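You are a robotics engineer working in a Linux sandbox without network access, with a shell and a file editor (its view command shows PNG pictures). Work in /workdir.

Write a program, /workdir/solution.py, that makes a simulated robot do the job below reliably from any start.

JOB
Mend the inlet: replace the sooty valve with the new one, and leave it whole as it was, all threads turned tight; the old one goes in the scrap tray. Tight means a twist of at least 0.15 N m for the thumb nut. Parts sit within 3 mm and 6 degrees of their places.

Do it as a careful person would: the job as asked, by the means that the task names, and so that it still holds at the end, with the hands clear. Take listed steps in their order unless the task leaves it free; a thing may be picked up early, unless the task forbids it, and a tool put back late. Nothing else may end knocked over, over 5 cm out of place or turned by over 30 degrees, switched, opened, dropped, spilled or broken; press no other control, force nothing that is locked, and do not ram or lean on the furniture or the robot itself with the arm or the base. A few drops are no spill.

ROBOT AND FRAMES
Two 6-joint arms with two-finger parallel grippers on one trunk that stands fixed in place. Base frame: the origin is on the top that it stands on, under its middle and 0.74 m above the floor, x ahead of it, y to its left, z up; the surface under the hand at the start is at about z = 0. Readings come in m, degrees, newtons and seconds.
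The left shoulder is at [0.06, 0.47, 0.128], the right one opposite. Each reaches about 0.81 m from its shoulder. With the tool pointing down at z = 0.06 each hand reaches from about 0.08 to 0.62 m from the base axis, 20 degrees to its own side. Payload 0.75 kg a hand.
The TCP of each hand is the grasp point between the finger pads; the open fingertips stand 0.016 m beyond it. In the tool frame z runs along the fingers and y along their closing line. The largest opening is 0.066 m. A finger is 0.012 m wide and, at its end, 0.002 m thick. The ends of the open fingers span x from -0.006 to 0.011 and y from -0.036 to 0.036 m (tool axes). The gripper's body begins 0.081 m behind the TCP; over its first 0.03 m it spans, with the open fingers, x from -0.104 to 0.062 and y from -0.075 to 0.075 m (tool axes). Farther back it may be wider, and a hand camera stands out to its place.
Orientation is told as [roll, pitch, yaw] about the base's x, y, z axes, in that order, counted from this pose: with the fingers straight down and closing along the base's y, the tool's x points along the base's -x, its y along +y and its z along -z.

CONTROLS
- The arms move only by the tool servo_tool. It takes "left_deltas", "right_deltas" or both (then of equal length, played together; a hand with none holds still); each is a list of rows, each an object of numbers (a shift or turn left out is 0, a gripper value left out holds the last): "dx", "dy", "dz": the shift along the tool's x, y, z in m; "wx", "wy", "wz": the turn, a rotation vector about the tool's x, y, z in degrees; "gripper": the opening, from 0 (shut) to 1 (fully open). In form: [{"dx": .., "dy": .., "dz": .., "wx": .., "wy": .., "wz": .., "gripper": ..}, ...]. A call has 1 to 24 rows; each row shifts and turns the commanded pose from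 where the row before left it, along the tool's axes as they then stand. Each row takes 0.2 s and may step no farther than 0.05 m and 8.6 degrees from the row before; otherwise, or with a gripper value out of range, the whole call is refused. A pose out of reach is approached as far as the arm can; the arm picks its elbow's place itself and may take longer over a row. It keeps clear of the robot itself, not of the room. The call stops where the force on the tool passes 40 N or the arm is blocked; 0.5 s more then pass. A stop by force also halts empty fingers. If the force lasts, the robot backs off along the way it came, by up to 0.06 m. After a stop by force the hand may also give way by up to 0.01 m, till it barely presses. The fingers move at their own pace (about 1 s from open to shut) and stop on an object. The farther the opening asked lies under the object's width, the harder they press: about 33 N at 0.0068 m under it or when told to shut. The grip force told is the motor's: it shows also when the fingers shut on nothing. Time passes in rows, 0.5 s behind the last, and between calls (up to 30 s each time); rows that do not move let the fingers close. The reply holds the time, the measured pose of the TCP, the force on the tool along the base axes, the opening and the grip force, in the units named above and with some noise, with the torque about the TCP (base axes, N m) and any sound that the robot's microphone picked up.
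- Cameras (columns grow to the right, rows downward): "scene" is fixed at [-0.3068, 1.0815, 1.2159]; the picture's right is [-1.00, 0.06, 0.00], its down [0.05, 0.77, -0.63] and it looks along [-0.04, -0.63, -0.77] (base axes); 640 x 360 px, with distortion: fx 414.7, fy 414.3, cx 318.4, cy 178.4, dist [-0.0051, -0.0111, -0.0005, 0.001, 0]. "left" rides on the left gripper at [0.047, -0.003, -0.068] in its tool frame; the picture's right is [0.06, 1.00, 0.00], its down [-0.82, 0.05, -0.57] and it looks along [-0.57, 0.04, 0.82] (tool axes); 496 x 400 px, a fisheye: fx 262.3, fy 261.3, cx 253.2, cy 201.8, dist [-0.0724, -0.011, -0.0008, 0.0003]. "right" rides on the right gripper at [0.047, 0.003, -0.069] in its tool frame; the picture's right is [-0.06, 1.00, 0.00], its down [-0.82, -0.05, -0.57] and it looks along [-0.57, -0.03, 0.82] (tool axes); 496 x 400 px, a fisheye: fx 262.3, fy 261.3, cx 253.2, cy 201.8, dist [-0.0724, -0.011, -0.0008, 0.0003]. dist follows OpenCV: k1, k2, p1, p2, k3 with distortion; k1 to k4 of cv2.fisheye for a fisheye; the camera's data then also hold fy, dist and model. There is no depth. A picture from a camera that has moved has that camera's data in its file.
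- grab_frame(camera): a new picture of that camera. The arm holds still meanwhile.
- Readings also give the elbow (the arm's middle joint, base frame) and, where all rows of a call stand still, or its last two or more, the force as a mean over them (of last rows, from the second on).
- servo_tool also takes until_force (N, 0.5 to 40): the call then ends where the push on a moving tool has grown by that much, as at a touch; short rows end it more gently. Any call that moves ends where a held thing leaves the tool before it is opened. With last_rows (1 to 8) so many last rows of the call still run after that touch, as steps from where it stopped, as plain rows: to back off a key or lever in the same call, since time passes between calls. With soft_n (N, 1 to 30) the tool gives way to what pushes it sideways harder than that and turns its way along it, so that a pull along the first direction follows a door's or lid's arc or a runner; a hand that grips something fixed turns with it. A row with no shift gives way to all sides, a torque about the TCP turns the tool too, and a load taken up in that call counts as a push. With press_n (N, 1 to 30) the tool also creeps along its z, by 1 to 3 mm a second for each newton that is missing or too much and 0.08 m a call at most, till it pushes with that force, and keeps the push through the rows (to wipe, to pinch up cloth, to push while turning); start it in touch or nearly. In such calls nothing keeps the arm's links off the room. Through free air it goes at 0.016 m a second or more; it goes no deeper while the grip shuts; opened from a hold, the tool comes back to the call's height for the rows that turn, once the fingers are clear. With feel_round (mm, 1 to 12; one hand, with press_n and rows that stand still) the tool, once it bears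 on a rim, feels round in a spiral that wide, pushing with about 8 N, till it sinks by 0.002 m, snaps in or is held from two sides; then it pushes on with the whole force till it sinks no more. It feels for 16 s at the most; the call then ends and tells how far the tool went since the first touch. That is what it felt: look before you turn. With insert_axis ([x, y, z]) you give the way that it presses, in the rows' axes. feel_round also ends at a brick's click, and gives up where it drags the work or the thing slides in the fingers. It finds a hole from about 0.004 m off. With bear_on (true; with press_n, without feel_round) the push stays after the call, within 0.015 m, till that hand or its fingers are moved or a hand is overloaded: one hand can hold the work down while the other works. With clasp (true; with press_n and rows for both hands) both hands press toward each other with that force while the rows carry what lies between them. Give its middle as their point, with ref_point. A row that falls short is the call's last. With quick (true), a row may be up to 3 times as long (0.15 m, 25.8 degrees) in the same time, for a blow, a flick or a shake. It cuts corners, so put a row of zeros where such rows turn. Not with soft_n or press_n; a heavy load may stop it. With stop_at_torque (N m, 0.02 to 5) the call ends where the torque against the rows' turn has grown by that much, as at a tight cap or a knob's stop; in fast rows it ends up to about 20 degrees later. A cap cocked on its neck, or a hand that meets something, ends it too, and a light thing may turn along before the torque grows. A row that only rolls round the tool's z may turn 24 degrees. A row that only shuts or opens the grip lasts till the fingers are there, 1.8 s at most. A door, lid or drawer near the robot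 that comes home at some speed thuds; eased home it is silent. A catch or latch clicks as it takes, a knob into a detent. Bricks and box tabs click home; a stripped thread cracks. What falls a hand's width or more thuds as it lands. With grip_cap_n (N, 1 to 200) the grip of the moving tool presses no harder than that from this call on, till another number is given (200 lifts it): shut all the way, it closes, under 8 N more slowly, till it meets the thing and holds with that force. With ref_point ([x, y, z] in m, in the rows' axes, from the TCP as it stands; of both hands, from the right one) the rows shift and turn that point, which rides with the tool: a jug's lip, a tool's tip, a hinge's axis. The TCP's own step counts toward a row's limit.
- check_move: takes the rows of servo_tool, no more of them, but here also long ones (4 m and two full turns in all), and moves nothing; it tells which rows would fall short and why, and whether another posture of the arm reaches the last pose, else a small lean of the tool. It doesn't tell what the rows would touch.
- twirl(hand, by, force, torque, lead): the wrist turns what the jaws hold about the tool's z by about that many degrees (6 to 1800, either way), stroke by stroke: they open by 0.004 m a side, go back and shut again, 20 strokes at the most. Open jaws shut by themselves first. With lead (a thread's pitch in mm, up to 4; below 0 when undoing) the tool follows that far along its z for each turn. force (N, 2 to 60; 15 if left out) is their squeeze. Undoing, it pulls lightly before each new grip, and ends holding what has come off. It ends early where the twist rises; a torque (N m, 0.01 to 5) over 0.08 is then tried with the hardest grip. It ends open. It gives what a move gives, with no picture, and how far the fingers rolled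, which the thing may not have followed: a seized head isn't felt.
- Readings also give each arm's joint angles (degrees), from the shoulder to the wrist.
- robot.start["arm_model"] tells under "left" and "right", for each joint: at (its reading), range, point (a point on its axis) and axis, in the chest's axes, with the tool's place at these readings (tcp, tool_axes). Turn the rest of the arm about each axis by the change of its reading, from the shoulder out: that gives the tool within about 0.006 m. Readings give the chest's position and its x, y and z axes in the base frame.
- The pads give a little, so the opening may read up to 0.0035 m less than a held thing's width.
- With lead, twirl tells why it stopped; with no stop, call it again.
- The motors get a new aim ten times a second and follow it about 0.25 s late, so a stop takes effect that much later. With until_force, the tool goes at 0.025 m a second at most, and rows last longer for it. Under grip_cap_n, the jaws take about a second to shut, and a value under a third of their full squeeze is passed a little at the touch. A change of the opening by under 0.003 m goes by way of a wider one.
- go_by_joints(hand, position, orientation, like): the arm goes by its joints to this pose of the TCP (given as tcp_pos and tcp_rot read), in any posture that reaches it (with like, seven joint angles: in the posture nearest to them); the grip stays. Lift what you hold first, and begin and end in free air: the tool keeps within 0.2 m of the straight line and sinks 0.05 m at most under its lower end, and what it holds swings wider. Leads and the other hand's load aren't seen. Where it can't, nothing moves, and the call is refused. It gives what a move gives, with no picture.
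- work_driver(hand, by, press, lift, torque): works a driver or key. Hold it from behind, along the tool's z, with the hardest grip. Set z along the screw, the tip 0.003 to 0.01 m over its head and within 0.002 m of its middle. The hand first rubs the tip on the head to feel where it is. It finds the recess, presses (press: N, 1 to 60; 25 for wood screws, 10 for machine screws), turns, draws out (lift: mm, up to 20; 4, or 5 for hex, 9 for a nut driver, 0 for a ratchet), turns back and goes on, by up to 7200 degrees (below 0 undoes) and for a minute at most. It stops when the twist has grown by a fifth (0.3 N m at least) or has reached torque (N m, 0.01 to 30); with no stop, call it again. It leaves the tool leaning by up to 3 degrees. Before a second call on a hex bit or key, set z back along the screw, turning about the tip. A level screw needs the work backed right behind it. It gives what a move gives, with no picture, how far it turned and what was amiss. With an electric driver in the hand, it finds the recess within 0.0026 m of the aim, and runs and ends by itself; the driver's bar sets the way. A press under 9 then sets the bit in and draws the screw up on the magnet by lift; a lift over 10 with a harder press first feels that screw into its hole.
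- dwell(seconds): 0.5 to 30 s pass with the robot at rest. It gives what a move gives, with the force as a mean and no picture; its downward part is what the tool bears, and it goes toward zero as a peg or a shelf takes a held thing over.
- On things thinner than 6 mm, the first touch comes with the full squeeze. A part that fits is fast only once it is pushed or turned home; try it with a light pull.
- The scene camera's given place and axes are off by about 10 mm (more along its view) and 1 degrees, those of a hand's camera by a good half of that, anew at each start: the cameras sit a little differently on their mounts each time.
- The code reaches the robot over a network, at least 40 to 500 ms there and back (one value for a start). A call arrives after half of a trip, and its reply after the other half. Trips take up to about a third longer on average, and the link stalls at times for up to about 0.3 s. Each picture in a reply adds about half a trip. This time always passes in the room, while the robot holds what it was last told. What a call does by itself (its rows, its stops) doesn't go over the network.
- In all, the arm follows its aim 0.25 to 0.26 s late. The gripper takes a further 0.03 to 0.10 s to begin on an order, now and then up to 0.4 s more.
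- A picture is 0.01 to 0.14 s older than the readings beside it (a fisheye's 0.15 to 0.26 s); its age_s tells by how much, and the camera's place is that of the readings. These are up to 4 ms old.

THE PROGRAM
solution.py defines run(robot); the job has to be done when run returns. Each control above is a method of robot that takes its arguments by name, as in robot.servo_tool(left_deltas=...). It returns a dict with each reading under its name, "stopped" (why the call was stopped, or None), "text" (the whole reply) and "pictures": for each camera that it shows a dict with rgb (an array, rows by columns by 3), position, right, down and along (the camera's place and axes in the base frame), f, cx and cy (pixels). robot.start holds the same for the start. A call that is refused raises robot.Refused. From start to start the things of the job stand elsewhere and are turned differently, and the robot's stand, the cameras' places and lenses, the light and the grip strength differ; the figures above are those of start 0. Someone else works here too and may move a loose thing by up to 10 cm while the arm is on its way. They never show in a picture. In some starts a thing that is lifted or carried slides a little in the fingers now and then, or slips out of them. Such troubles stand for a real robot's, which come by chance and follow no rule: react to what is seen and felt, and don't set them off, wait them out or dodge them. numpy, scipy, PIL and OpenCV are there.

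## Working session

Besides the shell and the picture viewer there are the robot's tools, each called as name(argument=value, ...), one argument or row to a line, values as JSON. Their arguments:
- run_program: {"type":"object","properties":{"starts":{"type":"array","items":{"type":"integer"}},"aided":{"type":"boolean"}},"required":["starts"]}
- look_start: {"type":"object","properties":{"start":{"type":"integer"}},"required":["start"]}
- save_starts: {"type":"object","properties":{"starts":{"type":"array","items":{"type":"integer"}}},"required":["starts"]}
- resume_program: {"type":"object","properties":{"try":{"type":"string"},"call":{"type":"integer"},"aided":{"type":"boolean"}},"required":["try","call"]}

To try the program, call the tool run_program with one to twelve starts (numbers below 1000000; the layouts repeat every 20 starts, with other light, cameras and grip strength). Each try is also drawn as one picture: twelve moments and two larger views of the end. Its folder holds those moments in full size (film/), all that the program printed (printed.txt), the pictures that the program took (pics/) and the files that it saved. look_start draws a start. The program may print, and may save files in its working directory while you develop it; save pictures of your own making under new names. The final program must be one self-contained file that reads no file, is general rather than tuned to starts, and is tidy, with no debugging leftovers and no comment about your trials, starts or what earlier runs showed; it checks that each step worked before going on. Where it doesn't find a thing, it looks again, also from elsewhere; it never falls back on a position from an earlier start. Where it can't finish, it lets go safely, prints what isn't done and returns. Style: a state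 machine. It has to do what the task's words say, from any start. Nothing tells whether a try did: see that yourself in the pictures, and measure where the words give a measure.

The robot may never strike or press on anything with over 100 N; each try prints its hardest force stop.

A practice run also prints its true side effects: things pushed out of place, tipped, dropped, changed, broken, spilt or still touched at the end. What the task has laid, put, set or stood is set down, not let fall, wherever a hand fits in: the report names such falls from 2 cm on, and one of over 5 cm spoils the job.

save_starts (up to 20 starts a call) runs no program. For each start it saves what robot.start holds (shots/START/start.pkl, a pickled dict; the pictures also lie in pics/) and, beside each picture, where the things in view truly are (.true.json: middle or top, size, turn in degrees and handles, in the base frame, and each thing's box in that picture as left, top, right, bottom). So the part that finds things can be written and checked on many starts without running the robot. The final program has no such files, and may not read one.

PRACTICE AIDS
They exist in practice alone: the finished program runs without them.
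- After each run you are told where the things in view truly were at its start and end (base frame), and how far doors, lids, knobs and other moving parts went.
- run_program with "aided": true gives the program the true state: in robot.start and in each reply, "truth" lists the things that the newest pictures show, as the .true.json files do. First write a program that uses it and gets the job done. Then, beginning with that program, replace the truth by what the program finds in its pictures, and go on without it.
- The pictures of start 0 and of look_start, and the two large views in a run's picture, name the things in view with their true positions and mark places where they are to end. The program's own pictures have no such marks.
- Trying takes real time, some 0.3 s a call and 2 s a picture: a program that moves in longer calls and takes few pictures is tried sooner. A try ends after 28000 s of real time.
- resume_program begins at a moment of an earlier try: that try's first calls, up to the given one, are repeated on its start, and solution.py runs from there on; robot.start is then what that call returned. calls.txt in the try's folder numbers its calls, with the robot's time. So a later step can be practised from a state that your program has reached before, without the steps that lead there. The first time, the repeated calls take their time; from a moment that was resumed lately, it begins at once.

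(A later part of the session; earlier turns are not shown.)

```bash
cd /workdir; wc -l src/*.py; cat src/10_geometry.py src/20_shapes.py src/30_parts.py
```

```text
   115 src/10_geometry.py
   117 src/20_shapes.py
   185 src/30_parts.py
   208 src/40_vision.py
    46 src/45_search.py
   283 src/50_arm.py
   315 src/60_bench.py
   152 src/65_plans.py
   197 src/70_hands.py
   119 src/75_nuts.py
   214 src/80_job.py
  1951 total
import itertools
from collections import Counter

import cv2
import numpy as np
from scipy.linalg import block_diag
from scipy.spatial import ConvexHull
from scipy.spatial.transform import Rotation

X, Y, Z = np.eye(3)
DOWN = np.diag([-1.0, 1.0, -1.0])


# ------------------------------------------------------------------ rigid motions

def pose(R=np.eye(3), p=(0, 0, 0)):
    T = np.eye(4)
    T[:3, :3], T[:3, 3] = R, p
    return T


def shift(*p):
    return pose(p=np.ravel(p))


def turn(axis, degrees):
    return pose(cv2.Rodrigues(np.radians(degrees) * np.asarray(axis))[0])


def inverse(T):
    return pose(T[:3, :3].T, -T[:3, :3].T @ T[:3, 3])


def apply(T, points):
    return np.asarray(points) @ T[:3, :3].T + T[:3, 3]


def unit(v):
    return v / (np.linalg.norm(v, axis=-1, keepdims=True) + 1e-12)


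def rotvec(R):
    return Rotation.from_matrix(R).as_rotvec()


def nudge(x):
    """The pose that six numbers (shift, rotation vector) stand for."""
    return pose(cv2.Rodrigues(x[3:])[0], x[:3])


def six(T):
    return np.r_[T[:3, 3], rotvec(T[:3, :3])]


def gap(A, B):
    """Shift and rotation vector that lead from B to A, along the outer axes."""
    return np.r_[A[:3, 3] - B[:3, 3], rotvec(A[:3, :3] @ B[:3, :3].T)]


def moved(T, x):
    return pose(cv2.Rodrigues(x[3:])[0] @ T[:3, :3], T[:3, 3] + x[:3])


def distance(A, B):
    """Metres and degrees between two poses."""
    x = gap(A, B)
    return np.linalg.norm(x[:3]), np.degrees(np.linalg.norm(x[3:]))


def angle(a, b):
    return np.degrees(np.arccos(np.clip(unit(a) @ unit(b), -1, 1)))


def aligning(a, b):
    """The least rotation that lays direction a along b."""
    axis = np.cross(a, b)
    return turn(unit(axis if np.linalg.norm(axis) > 1e-6 else np.cross(a, (0.6, 0.8, 0.1))), angle(a, b))


def adjoint(T):
    """Carries six numbers given in the frame T into the frame that T is given in."""
    A = np.zeros((6, 6))
    A[:3, :3] = A[3:, 3:] = T[:3, :3]
    A[:3, 3:] = np.cross(T[:3, 3], T[:3, :3].T).T
    return A


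def spread(metres, degrees):
    """A covariance of a pose from standard deviations."""
    return np.diag(np.r_[np.ones(3) * metres, np.radians(np.ones(3) * degrees)] ** 2)


def around(point, covariance):
    """A covariance of a pose that is meant about a point of the model."""
    A = adjoint(shift(point))
    return A @ covariance @ A.T


def raised(T, height):
    return shift(0, 0, height) @ T


def downward(p, yaw=0.0):
    """A tool pose at p with the fingers straight down."""
    return shift(p) @ turn(Z, yaw) @ pose(DOWN)


def between(A, B, step, degrees):
    """Poses on the straight way from A to B, without A."""
    metres, turned = distance(A, B)
    n = max(1, int(np.ceil(max(metres / step, turned / degrees))))
    x = gap(B, A)
    return [moved(A, x * i / n) for i in range(1, n + 1)]


# ------------------------------------------------------------------ shapes

class Lump:
    """A convex piece of one colour; a piece without colour only hides and blocks."""

    def __init__(self, corners, colour=None):
        corners = np.asarray(corners, float)
        hull = ConvexHull(corners)
        self.corners, self.colour = corners[hull.vertices], colour
        self.planes = np.unique(hull.equations.round(6), axis=0)
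        self.middle = self.corners.mean(0)
        self.radius = np.linalg.norm(self.corners - self.middle, axis=1).max()

    def outline(self, eye, step):
        """Points of the silhouette seen from eye, with tangents and outward normals."""
        look = unit(self.middle - eye)
        a = unit(np.cross(look, np.eye(3)[np.argmin(abs(look))]))
        rays = self.corners - eye
        flat = rays @ np.c_[a, np.cross(look, a)] / np.maximum(rays @ look, 1e-3)[:, None]
        ring = cv2.convexHull((flat * 1000).astype(np.float32), returnPoints=False).ravel()
        loop = self.corners[np.r_[ring, ring[0]]]
        run = np.r_[0, np.cumsum(np.linalg.norm(np.diff(flat[np.r_[ring, ring[0]]], axis=0), axis=1))]
        at = np.arange(step / 2, run[-1], step)
        k = np.searchsorted(run, at) - 1
        side = loop[k + 1] - loop[k]
        points = loop[k] + side * ((at - run[k]) / (run[k + 1] - run[k]))[:, None]
        out = unit(np.cross(side, points - eye))
        return points, unit(side), out * np.sign(((points - self.middle) * out).sum(1))[:, None]

    def hides(self, eye, points, margin):
        """Which points lie behind this piece, grown by margin."""
        rays = points - eye
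        room = margin - self.planes[:, 3] - self.planes[:, :3] @ eye
        rate = rays @ self.planes[:, :3].T
        with np.errstate(divide="ignore", invalid="ignore"):
            at = room / rate
        enter = np.where(rate < 0, at, 0).max(1)
        leave = np.where(rate >= 0, at, 1e9).min(1)
        return (enter < leave) & (enter < 1 - 2.5 * max(margin, 0.0003) / np.linalg.norm(rays, axis=1))

    def clearance(self, points):
        return (points @ self.planes[:, :3].T + self.planes[:, 3]).max(1)


class Mark:
    """A closed line on a face that looks up, with the colours inside and outside it."""

    def __init__(self, corners, z, inside, outside):
        self.loop = np.c_[np.vstack([corners, corners[:1]]), np.full(len(corners) + 1, z)]
        self.run = np.r_[0, np.cumsum(np.linalg.norm(np.diff(self.loop, axis=0), axis=1))]
        self.size, self.inside, self.outside = np.ptp(corners, axis=0).min(), inside, outside

    def outline(self, eye, step):
        """Points of the line with tangents and outward normals; none if it looks too thin from eye."""
        far, facing = np.linalg.norm(eye - self.loop[0]), unit(eye - self.loop[0])[2]
        at = np.arange(step * far / 3, self.run[-1] if facing > max(0.3, 0.022 * far / self.size) else 0, 0.75 * step * far)
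        k = np.searchsorted(self.run, at) - 1
        tangents = unit(self.loop[k + 1] - self.loop[k])
        return self.loop[k] + tangents * (at - self.run[k])[:, None], tangents, np.cross(tangents, Z)


class Shape:
    def __init__(self, lumps, marks=()):
        self.lumps, self.marks = list(lumps), list(marks)
        self.corners = np.vstack([lump.corners for lump in self.lumps])

    def hides(self, eye, points, margin):
        return np.any([lump.hides(eye, points, margin) for lump in self.lumps], axis=0)

    def clearance(self, points, far=0.05):
        """The least distance of the points from the shape, or far if it is more."""
        least = far
        for lump in self.lumps:
            near = points[((points - lump.middle) ** 2).sum(1) < (lump.radius + far) ** 2]
            if len(near):
                least = min(least, lump.clearance(near).min())
        return least

    def skin(self, step):
        """Points spread over the surface."""
        points = []
        for lump in self.lumps:
            for a, b, c in lump.corners[ConvexHull(lump.corners).simplices]:
                n = int(np.ceil(max(np.linalg.norm([b - a, c - a, c - b], axis=1)) / step))
                points += [a + (b - a) * i / n + (c - a) * j / n for i in range(n + 1) for j in range(n + 1 - i)]
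        points = np.array(points)
        return points[np.unique(np.round(points / step), axis=0, return_index=True)[1]]

    def edges(self, eye, step):
        """The lines that eye can see: points, tangents, outward normals, colour inside, colour outside."""
        lines = [(*lump.outline(eye, step), lump.colour, None, lump) for lump in self.lumps if lump.colour]
        lines += [(*mark.outline(eye, step), mark.inside, mark.outside, None) for mark in self.marks]
        for points, tangents, out, inside, outside, own in lines:
            seen = ~self.hides(eye, points, -0.0002)
            for lump in self.lumps:
                if own and lump is not own and lump.colour == inside:
                    seen &= ~lump.hides(eye, eye + 3 * (points + 0.0008 * out - eye), 0)
            yield points[seen], tangents[seen], out[seen], inside, outside


def ring(r, x=0.0, y=0.0, n=24):
    a = np.arange(n) * 2 * np.pi / n
    return np.c_[x + r * np.cos(a), y + r * np.sin(a)]


def rounded(hx, hy, r):
    a = np.linspace(0, np.pi / 2, 7)
    return np.vstack([np.c_[sx * (hx - r) + r * np.cos(a + k * np.pi / 2), sy * (hy - r) + r * np.sin(a + k * np.pi / 2)]
                      for k, (sx, sy) in enumerate([(1, 1), (-1, 1), (-1, -1), (1, -1)])])


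def prism(outline, low, high, colour=None, at=np.eye(4)):
    return Lump(apply(at, [(x, y, z) for z in (low, high) for x, y in outline]), colour)


def block(xs, ys, zs, colour=None):
    return Lump(list(itertools.product(xs, ys, zs)), colour)
# ------------------------------------------------------------------ the parts
# The bench frame has its origin on the table under the housing as it first stands, y along the studs
# and x against the red arrow. A part's frame has its origin in the face that it is seated on.

STUD_Y = 0.038
BOARD, PLATE, TRAY = (0.12, 0.26), (0.062, 0.07), (0.054, 0.074)
BOARD_TOP, PLATE_TOP, PORT_TOP, STUD_TOP, TRAY_FLOOR = 0.012, 0.0225, 0.104, 0.127, 0.004
VALVE_THICK, MANIFOLD_THICK = 0.007, 0.006
FLANGE = rounded(0.023, 0.050, 0.014)
NUT_HEIGHT, NUT_HEAD, THREAD, PITCH = 0.036, 0.012, 0.0065, 0.001
PIPE_HEIGHT, PIPE_RADIUS, PIPE_BEND = 0.024, 0.013, 0.018
ALONG_Y, ALONG_X = turn(X, -90), turn(Y, 90)

HOUSING = Shape(
    [prism(rounded(*PLATE, 0.002), BOARD_TOP + 0.002, PLATE_TOP, "blue"),
     prism(rounded(0.019, 0.048, 0.012), 0.05, PORT_TOP),
     block((-0.024, 0.024), (-0.03, 0.03), (PLATE_TOP, 0.05)),
     prism(ring(0.031, n=12), -0.042, 0.042, at=shift(0, 0, 0.053) @ ALONG_Y),
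     prism(ring(0.008, n=8), -0.07, 0.07, at=shift(0, 0, 0.053) @ ALONG_Y)]
    + [prism(ring(0.003, 0, y, 8), PORT_TOP, STUD_TOP) for y in (-STUD_Y, STUD_Y)],
    [Mark(np.array([(-0.060, 0), (-0.042, -0.016), (-0.042, 0.016)]), PLATE_TOP, "red", "blue")])


def stud_holes(z, colour):
    return [Mark(ring(0.0035, 0, y), z, None, colour) for y in (-STUD_Y, STUD_Y)]


def valve_shape(colour, marks=()):
    cage = [(s * w, y, z) for s in (-1, 1) for y in (-0.016, 0.016) for w, z in ((0.013, 0), (0.002, -0.026))]
    return Shape([prism(FLANGE, 0, VALVE_THICK, colour), Lump(cage)], marks)


def tray_shape():
    rim = rounded(*TRAY, 0.008)
    walls = [rim[side * rim[:, k] > TRAY[k] - 0.0035] for k in (0, 1) for side in (-1, 1)]
    return Shape([prism(0.96 * rim, 0.001, TRAY_FLOOR, "yellow")] + [prism(wall, 0, 0.028, "yellow") for wall in walls])


NEW_VALVE = valve_shape("red", [Mark(rounded(0.0106, 0.0136, 0.002), VALVE_THICK, None, "red"), *stud_holes(VALVE_THICK, "red")])
SOOTY_VALVE, SCRAP_TRAY = valve_shape("soot"), tray_shape()
MANIFOLD = Shape(
    [prism(FLANGE, 0, MANIFOLD_THICK, "grey"),
     Lump(np.vstack([apply(shift(-PIPE_BEND, 0, MANIFOLD_THICK) @ turn(Y, -a), np.c_[ring(PIPE_RADIUS, PIPE_BEND, n=20), np.zeros(20)])
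                     for a in range(0, 91, 15)]), "grey"),
     prism(ring(PIPE_RADIUS), -0.030, -PIPE_BEND, "grey", shift(0, 0, PIPE_HEIGHT) @ ALONG_X),
     prism(ring(0.0145), -0.052, -0.030, "dark", shift(0, 0, PIPE_HEIGHT) @ ALONG_X)],
    stud_holes(MANIFOLD_THICK, "grey"))
NUT = Shape([prism(ring(0.0108), NUT_HEIGHT - NUT_HEAD, NUT_HEIGHT, "brass"),
             prism(ring(0.006), 0, NUT_HEIGHT - NUT_HEAD, "brass")],
            [Mark(ring(0.0032), NUT_HEIGHT, None, "brass")])

VALVE_SEAT = shift(0, 0, PORT_TOP)
MANIFOLD_SEAT = raised(VALVE_SEAT, VALVE_THICK)
NUT_SEATS = [shift(0, y, MANIFOLD_THICK) @ MANIFOLD_SEAT for y in (STUD_Y, -STUD_Y)]

TABLE_EDGE, WALL = -0.4, -0.645
GROUND = Shape([block((-0.6, 0.6), (-0.8, 0.8), (-0.1, 0)), prism(rounded(*BOARD, 0.002), 0, BOARD_TOP)])
POSTS = Shape([block((x - 0.015, x + 0.015), (y - 0.004, y + 0.004), (0, 0.042), "wood")
               for x in (-0.055, 0.055) for y in (0.149, 0.201)])
# The hands keep out of the places of the leaflet, the manual, the mug and the wall.
LEAFLET = Shape([Lump([(x, y, z) for y in (-0.32, 0.32) for x, z in ((0.146, 0), (0.275, 0.27), (0.4, 0.27), (0.4, 0))])])
SURROUNDINGS = Shape([block((0.13, 0.4), (-0.49, -0.31), (0, 0.02)), block((0.22, 0.4), (WALL, -0.49), (0, 0.11)),
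                      block((-0.8, 0.8), (-0.8, WALL), (0, 0.8))])
# In the base frame: the mast and the feet of the arms.
STAND = Shape([prism(ring(0.048, n=10), 0, 0.08), prism(ring(0.035, n=10), 0, 0.8)]
              + [lump for y in (-0.47, 0.47) for lump in (prism(ring(0.112, 0.06, y, 10), 0, 0.03), prism(ring(0.08, 0.06, y, 10), 0, 0.17),
                                                         block((-0.15, 0.06), (y - 0.06, y + 0.06), (0, 0.08)))])

# The finger on the tool's +y side, with y counted from half the opening.
FINGER_LINES = [((0.00905, -0.00063, 0.01425), (0.0007, -0.00075, 0.01399), (0, -1, 1), 6),
                ((-0.0011, -0.00049, 0.01297), (-0.02366, 0.00581, -0.04888), (-1, -1, 0), 20),
                ((0.00936, 0.00164, 0.01302), (0.0183, 0.02157, -0.03223), (1, 1, 0.5), 20)]
FINGER = Shape([Lump([(x, y, 0.015) for x in (0.0003, 0.0092) for y in (-0.0006, 0.0012)]
                     + [(x, y, -0.05) for x in (-0.0245, 0.022) for y in (0.006, 0.029)]),
                prism(ring(0.014, n=10), 0.007, 0.03, at=shift(0.017, 0, -0.053) @ ALONG_Y),
                block((-0.03, 0.022), (0.007, 0.035), (-0.081, -0.05))])
# Hand and wrist behind the fingers, with a margin.
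HAND = Shape([block((-0.109, 0.067), (-0.08, 0.08), (-0.14, -0.076)),
              block((0.025, 0.07), (-0.025, 0.025), (-0.08, -0.058)),
              prism(ring(0.06, n=8), -0.25, -0.14)])
HAND_SKIN, FINGER_SKIN = HAND.skin(0.014), np.vstack([FINGER.skin(0.006), FINGER.lumps[0].corners])


def finger_poses(width):
    return [pose(np.diag([1.0, side, 1.0]), (0, side * width / 2, 0)) for side in (1, -1)]


def hand_shapes(tool, width):
    return [(HAND, tool)] + [(FINGER, tool @ F) for F in finger_poses(width)]


class Grasp:
    """A way to hold a part: the point of the pads given by pad lies on contact.

    Only a firm grasp takes the part off its seat or puts it there.
    The hand may come at the part askew by one of the angles in skews, since the closing fingers square it.
    In a tight spot the fingertips may graze what is next to the part.
    """

    def __init__(self, contact, approach, closing, pad, width, opening, cost, firm=False, skews=(0,), graze=0.0):
        R = np.array([np.cross(closing, approach), closing, approach]).T
        self.contact, self.T = np.asarray(contact), pose(R, np.asarray(contact) - R @ pad)
        self.width, self.opening, self.cost, self.firm, self.graze = width, opening, cost, firm, graze
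        self.skews = [(abs(skew) / 25, shift(contact) @ turn(Y, skew) @ shift(-self.contact)) for skew in skews]


def turned(direction, axis, degrees):
    return turn(axis, degrees)[:3, :3] @ direction


def flange_grasps(thick, leans):
    """Grasps across the width of a flange near its ends, and pinches of its corners."""
    grasps = []
    for end, side in itertools.product((1, -1), repeat=2):
        grasps += [Grasp((0, 0.028 * end, thick / 2), turned(-Z, X, -lean * end), side * X, (0.004, 0, 0.008), 0.046, 0.06, 1.5)
                   for lean in leans]
        grasps += [Grasp((0.014 * edge, 0.031 * end, thick / 2), turned(-edge * X, Z, lean * end * edge), side * Z,
                         (0.004, 0, 0.008), thick, 0.034, 1.0 + abs(lean - 20) / 50, skews=(0, -20, 20, -38, 38))
                   for edge in (1, -1) for lean in (-20, 0, 20, 40, 60)]
    return grasps


VALVE_GRASPS = flange_grasps(VALVE_THICK, (45, 90, 135, 160)) + [
    Grasp((0, y, VALVE_THICK / 2), turned(-Z, X, lean), side * X, (0.004, 0, 0.008), 0.046, 0.06, abs(lean) / 20 + abs(y) * 60, True)
    for y in (0, -0.012, 0.012) for lean in (0, -12, 12, -22, 22, -32, 32) for side in (1, -1)] + [
    Grasp((0, 0, -0.011), turned(Z, Y, lean), side * Y, (0.004, 0, 0.009), 0.032, 0.046, 2.5)
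    for lean in (0, -30, 30, -55, 55) for side in (1, -1)]
MANIFOLD_GRASPS = flange_grasps(MANIFOLD_THICK, (45, 90, 135, 180)) + [
    Grasp((-0.012, 0, PIPE_HEIGHT - 0.002), turned(-Z, Y, lean), side * Y, (0.003, 0, 0.004), 0.026, 0.042, abs(lean) / 10, abs(lean) < 20)
    for lean in (0, -15, 15, -30, 30) for side in (1, -1)] + [
    Grasp((-0.041, 0, PIPE_HEIGHT), turned(turned(X, Y, lean), X, roll), turned(side * Y, X, roll), (0.004, 0, 0.007), 0.029, 0.043, 2.5)
    for lean in (0, 35, 70) for roll in range(0, 360, 45) for side in (1, -1)]
NUT_GRASPS = [
    Grasp((0, 0, z), turned(turned(-Z, Y, lean), Z, yaw), turned(side * Y, Z, yaw), pad, width, width + 0.011, cost, not lean)
    for z, pad, width, leans, cost in [(0.03, (0, 0, 0.001), 0.022, [0], 0),
                                       (0.03, (0.004, 0, 0.008), 0.022, [38, 50, 78, 105], 1.0),
                                       (0.008, (0.004, 0, 0.012), 0.012, [78, 105, 130, 170], 1.5)]
    for lean in leans for yaw in range(0, 360, 30) for side in ((1, -1) if lean else (1,))] + [
    Grasp((0, 0, NUT_HEIGHT / 2), turned(X, Z, yaw), side * Z, (0.004, 0, 0.0135), NUT_HEIGHT, 0.046, 3)
    for yaw in range(0, 360, 15) for side in (1, -1)]


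class Table:
    pose = np.eye(4)


class Part:
    """A loose part, carried by the table, the housing or an arm.

    lying lists the directions of the part that may point down when it lies about.
    Its twins are the poses that are just as good; its flips are those that look much the same.
    """

    def __init__(self, name, shape, colour, grasps, symmetry, lying, doubt=spread(0.004, 5), flips=()):
        self.name, self.shape, self.colour, self.grasps = name, shape, colour, grasps
        self.flips = [shift(shape.lumps[0].middle) @ turn(axis, 180) @ shift(-shape.lumps[0].middle) for axis in flips]
        self.lying = [aligning(np.asarray(down, float), -Z) for down in lying]
        self.twins = [turn(Z, 360 * k / symmetry) for k in range(symmetry)]
        self.skin = shape.skin(0.006)
        self.doubt = around(self.skin.mean(0), doubt)
        self.carrier, self.offset, self.grasp, self.lost, self.leads = Table, np.eye(4), None, True, None

    @property
    def place(self):
        return self.carrier.pose @ self.offset

    @property
    def middle(self):
        return apply(self.place, self.skin.mean(0))

    def put(self, carrier, place):
        self.carrier, self.offset, self.lost, self.leads = carrier, nudge(six(inverse(carrier.pose) @ place)), False, None

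    def lose(self):
        self.put(Table, self.place)
        self.lost = True

    def nearest_twin(self, place, like):
        return min((place @ twin for twin in self.twins), key=lambda T: distance(T, like)[1])

    def resting(self, R, p, height):
        """The pose turned by R in which the part rests at p on ground of that height."""
        corners = apply(R, self.shape.corners)
        middle = (corners.min(0) + corners.max(0)) / 2
        return shift(*(np.asarray(p)[:2] - middle[:2]), height - corners[:, 2].min()) @ R
```

```bash
cd /workdir; cat src/40_vision.py src/45_search.py
```

```text
# ------------------------------------------------------------------ pictures

def shows(colour, rgb, slack=0.0):
    """Where the white-balanced pixels have the named colour; slack from 0 to 1 admits paler ones."""
    total = rgb.sum(-1)
    r, g, b = np.moveaxis(rgb, -1, 0) / (total + 15)
    if colour == "blue":
        return (b - r > 0.09 - 0.04 * slack) & (b - g > 0.035 - 0.02 * slack)
    if colour == "wood":
        return (r - b > 0.07) & (r - b < 0.24) & (r - g < 0.11) & (total > 90)
    if colour == "red":
        return r - g > 0.19 - 0.05 * slack
    if colour == "yellow":
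        return (r - b > 0.24 - 0.04 * slack) & (r - g < 0.16) & (g - b > 0.165 - 0.03 * slack)
    if colour == "brass":
        return (r - b > 0.185 - 0.035 * slack) & (r - g < 0.18) & (g - b > 0.11 - 0.03 * slack)
    if colour == "grey":
        return (abs(r - b + 0.01) < 0.05 + 0.015 * slack) & (g - r < 0.028 + 0.008 * slack) & (total > 115 - 25 * slack)
    if colour == "soot":
        return (abs(r - b - 0.02) < 0.045 + 0.025 * slack) & (g - r < 0.012 + 0.012 * slack) & (total < 330 + 40 * slack)
    return (total < 190 + 40 * slack) & (abs(r - b - 0.02) < 0.08) & (g - r < 0.03 + 0.01 * slack)


# For each colour that is sought, the colours of the things that may be taken for it.
ALIKE = {"brass": ("brass", "yellow", "wood"), "red": (), "yellow": (),
         "grey": (None, "soot"), "soot": (None, "grey", "dark")}


class View:
    """One picture with its lens."""

    def __init__(self, picture, gains=1.0):
        self.rgb = (picture["rgb"] * gains).astype(np.float32)
        self.focus = np.array([picture["f"], picture["fy"]])
        self.centre = np.array([picture["cx"], picture["cy"]])
        self.dist, self.fisheye = np.asarray(picture["dist"]), picture["model"] == "fisheye"
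        axes = np.array([picture["right"], picture["down"], picture["along"]]).T
        self.given = pose(Rotation.from_matrix(axes).as_matrix(), picture["position"])

    def pixels(self, points):
        """Where points, given in the camera's frame, appear."""
        r = np.hypot(points[..., 0], points[..., 1]) + 1e-12
        t = np.minimum(np.arctan2(r, points[..., 2]), 1.5 if self.fisheye else 1.0)
        if self.fisheye:
            bent = t * np.polyval(np.r_[self.dist[::-1], 1], t * t)
        else:
            bent = np.tan(t) * np.polyval([self.dist[1], self.dist[0], 1], np.tan(t) ** 2)
        return points[..., :2] * (bent / r)[..., None] * self.focus + self.centre

    def rays(self, pixels):
        """The directions, in the camera's frame, in which pixels look."""
        t = np.linspace(0, 1.2 if self.fisheye else 0.95, 300)
        radii = (self.pixels(np.c_[np.sin(t), 0 * t, np.cos(t)])[:, 0] - self.centre[0]) / self.focus[0]
        flat = (np.asarray(pixels) - self.centre) / self.focus
        t = np.interp(np.linalg.norm(flat, axis=-1, keepdims=True), radii, t)
        return np.concatenate([unit(flat) * np.sin(t), np.cos(t)], -1)

    def covers(self, pixels, border=4):
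        rows, columns = self.rgb.shape[:2]
        inside = (pixels > border).all(-1) & (pixels < (columns - 1 - border, rows - 1 - border)).all(-1)
        return inside & (np.linalg.norm(pixels - self.centre, axis=-1) < 246 - border) if self.fisheye else inside

    def grid(self, step=1):
        rows, columns = self.rgb.shape[:2]
        return np.stack(np.meshgrid(np.arange(0, columns, step), np.arange(0, rows, step)), -1) + (step - 1) / 2

    def colours(self, pixels):
        pixels = np.asarray(pixels, np.float32)
        return cv2.remap(self.rgb, pixels[..., 0], pixels[..., 1], cv2.INTER_LINEAR)

    def find_edges(self, T, points, tangents, out, inside, outside, reach):
        """Seeks each point of a line across it; gives the points found, their pixels and the normals there."""
        seen = apply(T, points)
        start = self.pixels(seen)
        along = unit(self.pixels(seen + 1e-4 * tangents @ T[:3, :3].T) - start)
        across = np.c_[along[:, 1], -along[:, 0]]
        across *= np.sign(((self.pixels(seen + 1e-4 * out @ T[:3, :3].T) - start) * across).sum(1))[:, None]
        half, side = int(2 * reach), 6
        steps = np.arange(-half - side, half + side + 1) / 2
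        line = start[:, None] + steps[None, :, None] * across[:, None]
        profile = sum(self.colours(line + k * along[:, None]) for k in (-1, 0, 1)) / 3
        i = np.arange(side, len(steps) - side)
        within, beyond = profile[:, i - side], profile[:, i + side]
        change = (profile[:, i + 1] + profile[:, i + 2] - profile[:, i - 1] - profile[:, i - 2]) / 2
        own, other = (within, beyond) if inside else (beyond, within)
        colour = inside or outside
        shade = (change * unit(own)).sum(-1)
        strength = np.sqrt(np.maximum((change ** 2).sum(-1) - 0.9 * shade ** 2 * (colour not in ("dark", "soot")), 0))
        fits = shows(colour, own, 1)
        if inside and outside:
            fits &= shows(outside, other, 1)
        elif colour == "dark":
            fits &= (shade > 0) & (other.sum(-1) > 1.25 * own.sum(-1))
        elif colour == "soot":
            fits &= ~shows(colour, other) | (other.sum(-1) > 1.25 * own.sum(-1))
        elif inside == "brass":
            fits = fits & ~shows(colour, other) | shows(colour, own, 2) & ~shows(colour, other, 3.5)
        elif inside:
            fits &= shows("wood", other) if colour == "blue" else ~shows(colour, other)
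        else:
            fits &= ~shows(colour, other) | (other.sum(-1) < 0.6 * own.sum(-1))
        fits[:, 1:-1] &= (strength[:, 1:-1] >= strength[:, :-2]) & (strength[:, 1:-1] >= strength[:, 2:])
        fits[:, [0, -1]] = False
        score = np.where(fits & (strength > 4), strength * np.exp(-0.5 * (steps[i] / reach) ** 2), 0)
        found = np.flatnonzero(score.max(1) > 0)
        best = score[found].argmax(1)
        before, peak, after = (strength[found, best + k] for k in (-1, 0, 1))
        offset = steps[i][best] + 0.25 * (before - after) / np.minimum(before - 2 * peak + after, -1e-6)
        return points[found], start[found] + offset[:, None] * across[found], across[found]


class Fit:
    """The pose T of a model in a camera's frame, fitted to the edges in a picture.

    lines(eye) gives the model's visible lines. prior and covariance tell where the model is expected.
    info and pull are the picture's own evidence, as normal equations about T.
    """

    def __init__(self, view, lines, prior, covariance, reach, start=None):
        self.T = prior if start is None else start
        stiffness = np.linalg.inv(covariance)
        reaches = [reach * 0.6 ** k for k in range(8) if reach * 0.6 ** k > 3.5] + [3.5, 2.5]
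        for reach in reaches:
            self.match(view, lines(inverse(self.T)[:3, 3]), reach)
            for _ in range(3):
                self.weigh(view, max(0.7, reach / 2.5 - 0.3))
                self.T = self.T @ nudge(np.linalg.solve(
                    self.info + stiffness, self.pull - stiffness @ six(inverse(prior) @ self.T)))
        self.weigh(view, 0.7)
        self.good = int((abs(self.misses) < 1.0).sum())
        self.share = self.good / max(self.sought, 1)
        away = six(inverse(prior) @ self.T)
        self.surprise = away @ stiffness @ away
        self.score = (1 / (1 + (self.misses / 0.7) ** 2)).sum() - self.surprise / 2

    def match(self, view, lines, reach):
        found = [(np.zeros((0, 3)), np.zeros((0, 2)), np.zeros((0, 2)))]
        self.sought = 0
        for points, tangents, out, inside, outside in lines:
            keep = view.covers(view.pixels(apply(self.T, points)))
            self.sought += keep.sum()
            if keep.any():
                found.append(view.find_edges(self.T, points[keep], tangents[keep], out[keep], inside, outside, reach))
        self.points, self.targets, self.normals = (np.vstack(x) for x in zip(*found))

    def weigh(self, view, scale):
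        seen = apply(self.T, self.points)
        pixels = view.pixels(seen)
        slope = np.stack([((view.pixels(seen + 1e-5 * axis) - pixels) * self.normals).sum(1) / 1e-5
                          for axis in self.T[:3, :3].T], 1)
        rows = np.c_[slope, np.cross(self.points, slope)]
        self.misses = ((self.targets - pixels) * self.normals).sum(1)
        weights = 1 / (scale * (1 + (self.misses / scale) ** 2)) ** 2
        self.info = rows.T @ (weights[:, None] * rows)
        self.pull = rows.T @ (weights * self.misses)

    def evidence(self, about, floor):
        """Information and pull about another pose, blunted by the covariance floor."""
        blunt = np.linalg.inv(np.eye(6) + self.info @ floor)
        info = blunt @ self.info
        return info, info @ six(inverse(about) @ self.T) + blunt @ self.pull


def visible(things, blockers=(), step=0.02):
    """A function that gives the lines of things (shape, pose) that the others and the blockers leave in sight."""
    def lines(eye):
        for k, (shape, T) in enumerate(things):
            for points, tangents, out, inside, outside in shape.edges(apply(inverse(T), eye), step):
                points, seen = apply(T, points), np.ones(len(points), bool)
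                for other, place in [*things[:k], *things[k + 1:], *blockers]:
                    back = inverse(place)
                    seen &= ~other.hides(apply(back, eye), apply(back, points), 0.001)
                yield points[seen], tangents[seen] @ T[:3, :3].T, out[seen] @ T[:3, :3].T, inside, outside
    return lines


def finger_lines(width):
    lines = []
    for T, (a, b, out, n) in itertools.product(finger_poses(width), FINGER_LINES):
        side = T[:3, :3] @ np.subtract(b, a)
        lines.append((apply(T, np.linspace(a, b, n + 2)[1:-1]), np.tile(unit(side), (n, 1)),
                      np.tile(T[:3, :3] @ out, (n, 1)), "dark", None))
    return lambda eye: lines


def find_plate(view, camera, xs, ys, yaws):
    """The pose on the table at which a picture best shows a blue plate on wood, and how well."""
    cell, pad = 0.004, 0.1
    x, y = np.arange(xs[0] - pad, xs[1] + pad, cell), np.arange(ys[0] - pad, ys[1] + pad, cell)
    grid = np.stack(np.meshgrid(x, y, [PLATE_TOP], indexing="ij"), -1)[:, :, 0]
    pixels = view.pixels(apply(inverse(camera), grid))
    rgb, seen = view.colours(pixels), view.covers(pixels)
    blue, wood = ((shows(c, rgb) & seen).astype(np.float32) for c in ("blue", "wood"))
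    span = np.arange(-pad, pad + cell / 2, cell)
    best = (0.0, None)
    for yaw in yaws:
        local = abs(np.stack(np.meshgrid(span, span, indexing="ij"), -1) @ turn(Z, yaw)[:2, :2])
        plate = (local < PLATE).all(-1).astype(np.float32)
        rim = (local < (0.08, 0.088)).all(-1).astype(np.float32) - plate
        plate, rim = plate / plate.sum(), rim / rim.sum()
        score = np.minimum(cv2.filter2D(blue, -1, plate - rim), 0.6) + 0.5 * cv2.filter2D(wood, -1, rim - plate)
        score *= (cv2.filter2D(blue, -1, plate) > 0.1) & (cv2.filter2D(wood, -1, rim) > 0.2)
        i, j = np.unravel_index(score.argmax(), score.shape)
        if score[i, j] - 0.001 * abs(yaw) > best[0]:
            best = (score[i, j] - 0.001 * abs(yaw), shift(x[i], y[j], 0) @ turn(Z, yaw))
    return best


def blobs(view, colour, seen):
    """Filled outlines of the patches of a colour, the largest first; glare may break up the yellow of the tray."""
    mask = (shows(colour, cv2.GaussianBlur(view.rgb, (0, 0), 0.8)) & seen).astype(np.uint8)
    mask = cv2.morphologyEx(cv2.morphologyEx(mask, cv2.MORPH_CLOSE, np.ones((3, 3))), cv2.MORPH_OPEN, np.ones((3, 3)))
    outlines = sorted(cv2.findContours(mask, cv2.RETR_EXTERNAL, cv2.CHAIN_APPROX_SIMPLE)[0], key=cv2.contourArea)
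    outlines = [cv2.convexHull(c) if colour == "yellow" else c for c in outlines[:-9:-1] if cv2.contourArea(c) > 60]
    return [cv2.drawContours(np.zeros_like(mask), [c], 0, 1, -1) & seen for c in outlines]


def silhouette(view, lumps, T):
    """The pixels that lumps at the pose T in the camera's frame cover."""
    mask = np.zeros(view.rgb.shape[:2], np.uint8)
    for lump in lumps:
        points = apply(T, lump.corners)
        if points[:, 2].min() > 0.005:
            cv2.fillConvexPoly(mask, cv2.convexHull(np.round(view.pixels(points) * 8).astype(np.int32)), 1, shift=3)
    return mask


def centroid(mask):
    m = cv2.moments(mask, True)
    return np.array([m["m10"], m["m01"]]) / max(m["m00"], 1)


def guesses(view, camera, part, blob, seen, ground):
    """Poses of a part at rest on ground(point), with how well each would explain a blob, the best first."""
    def beneath(pixel, z):
        ray = camera[:3, :3] @ view.rays(pixel)
        return camera[:3, 3] + ray * (z - camera[2, 3]) / min(ray[2], -0.05)

    lumps, back, middle = [lump for lump in part.shape.lumps if lump.colour == part.colour], inverse(camera), centroid(blob)
    height = ground(beneath(middle, STUD_TOP))
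    height = height if height > PORT_TOP else ground(beneath(middle, 0.03))
    spot, found = beneath(middle, height + 0.018), []
    for R, yaw in itertools.product(part.lying, range(0, 360, 15)):
        if yaw * len(part.twins) >= 360 and abs(R[2, 2]) > 0.999:
            continue
        T = part.resting(turn(Z, yaw) @ R, spot, height)
        z = apply(T, lumps[0].middle)[2]
        mask = silhouette(view, lumps, back @ T) & seen
        if 0.3 < mask.sum() / blob.sum() < 3:
            T = shift(beneath(middle, z) - beneath(centroid(mask), z)) @ T
            mask = silhouette(view, lumps, back @ T)
            if (mask & seen).sum() > 0.4 * mask.sum():
                found.append(((mask & blob).sum() / (mask & seen | blob).sum(), T))
    return sorted(found, key=lambda guess: -guess[0])
```

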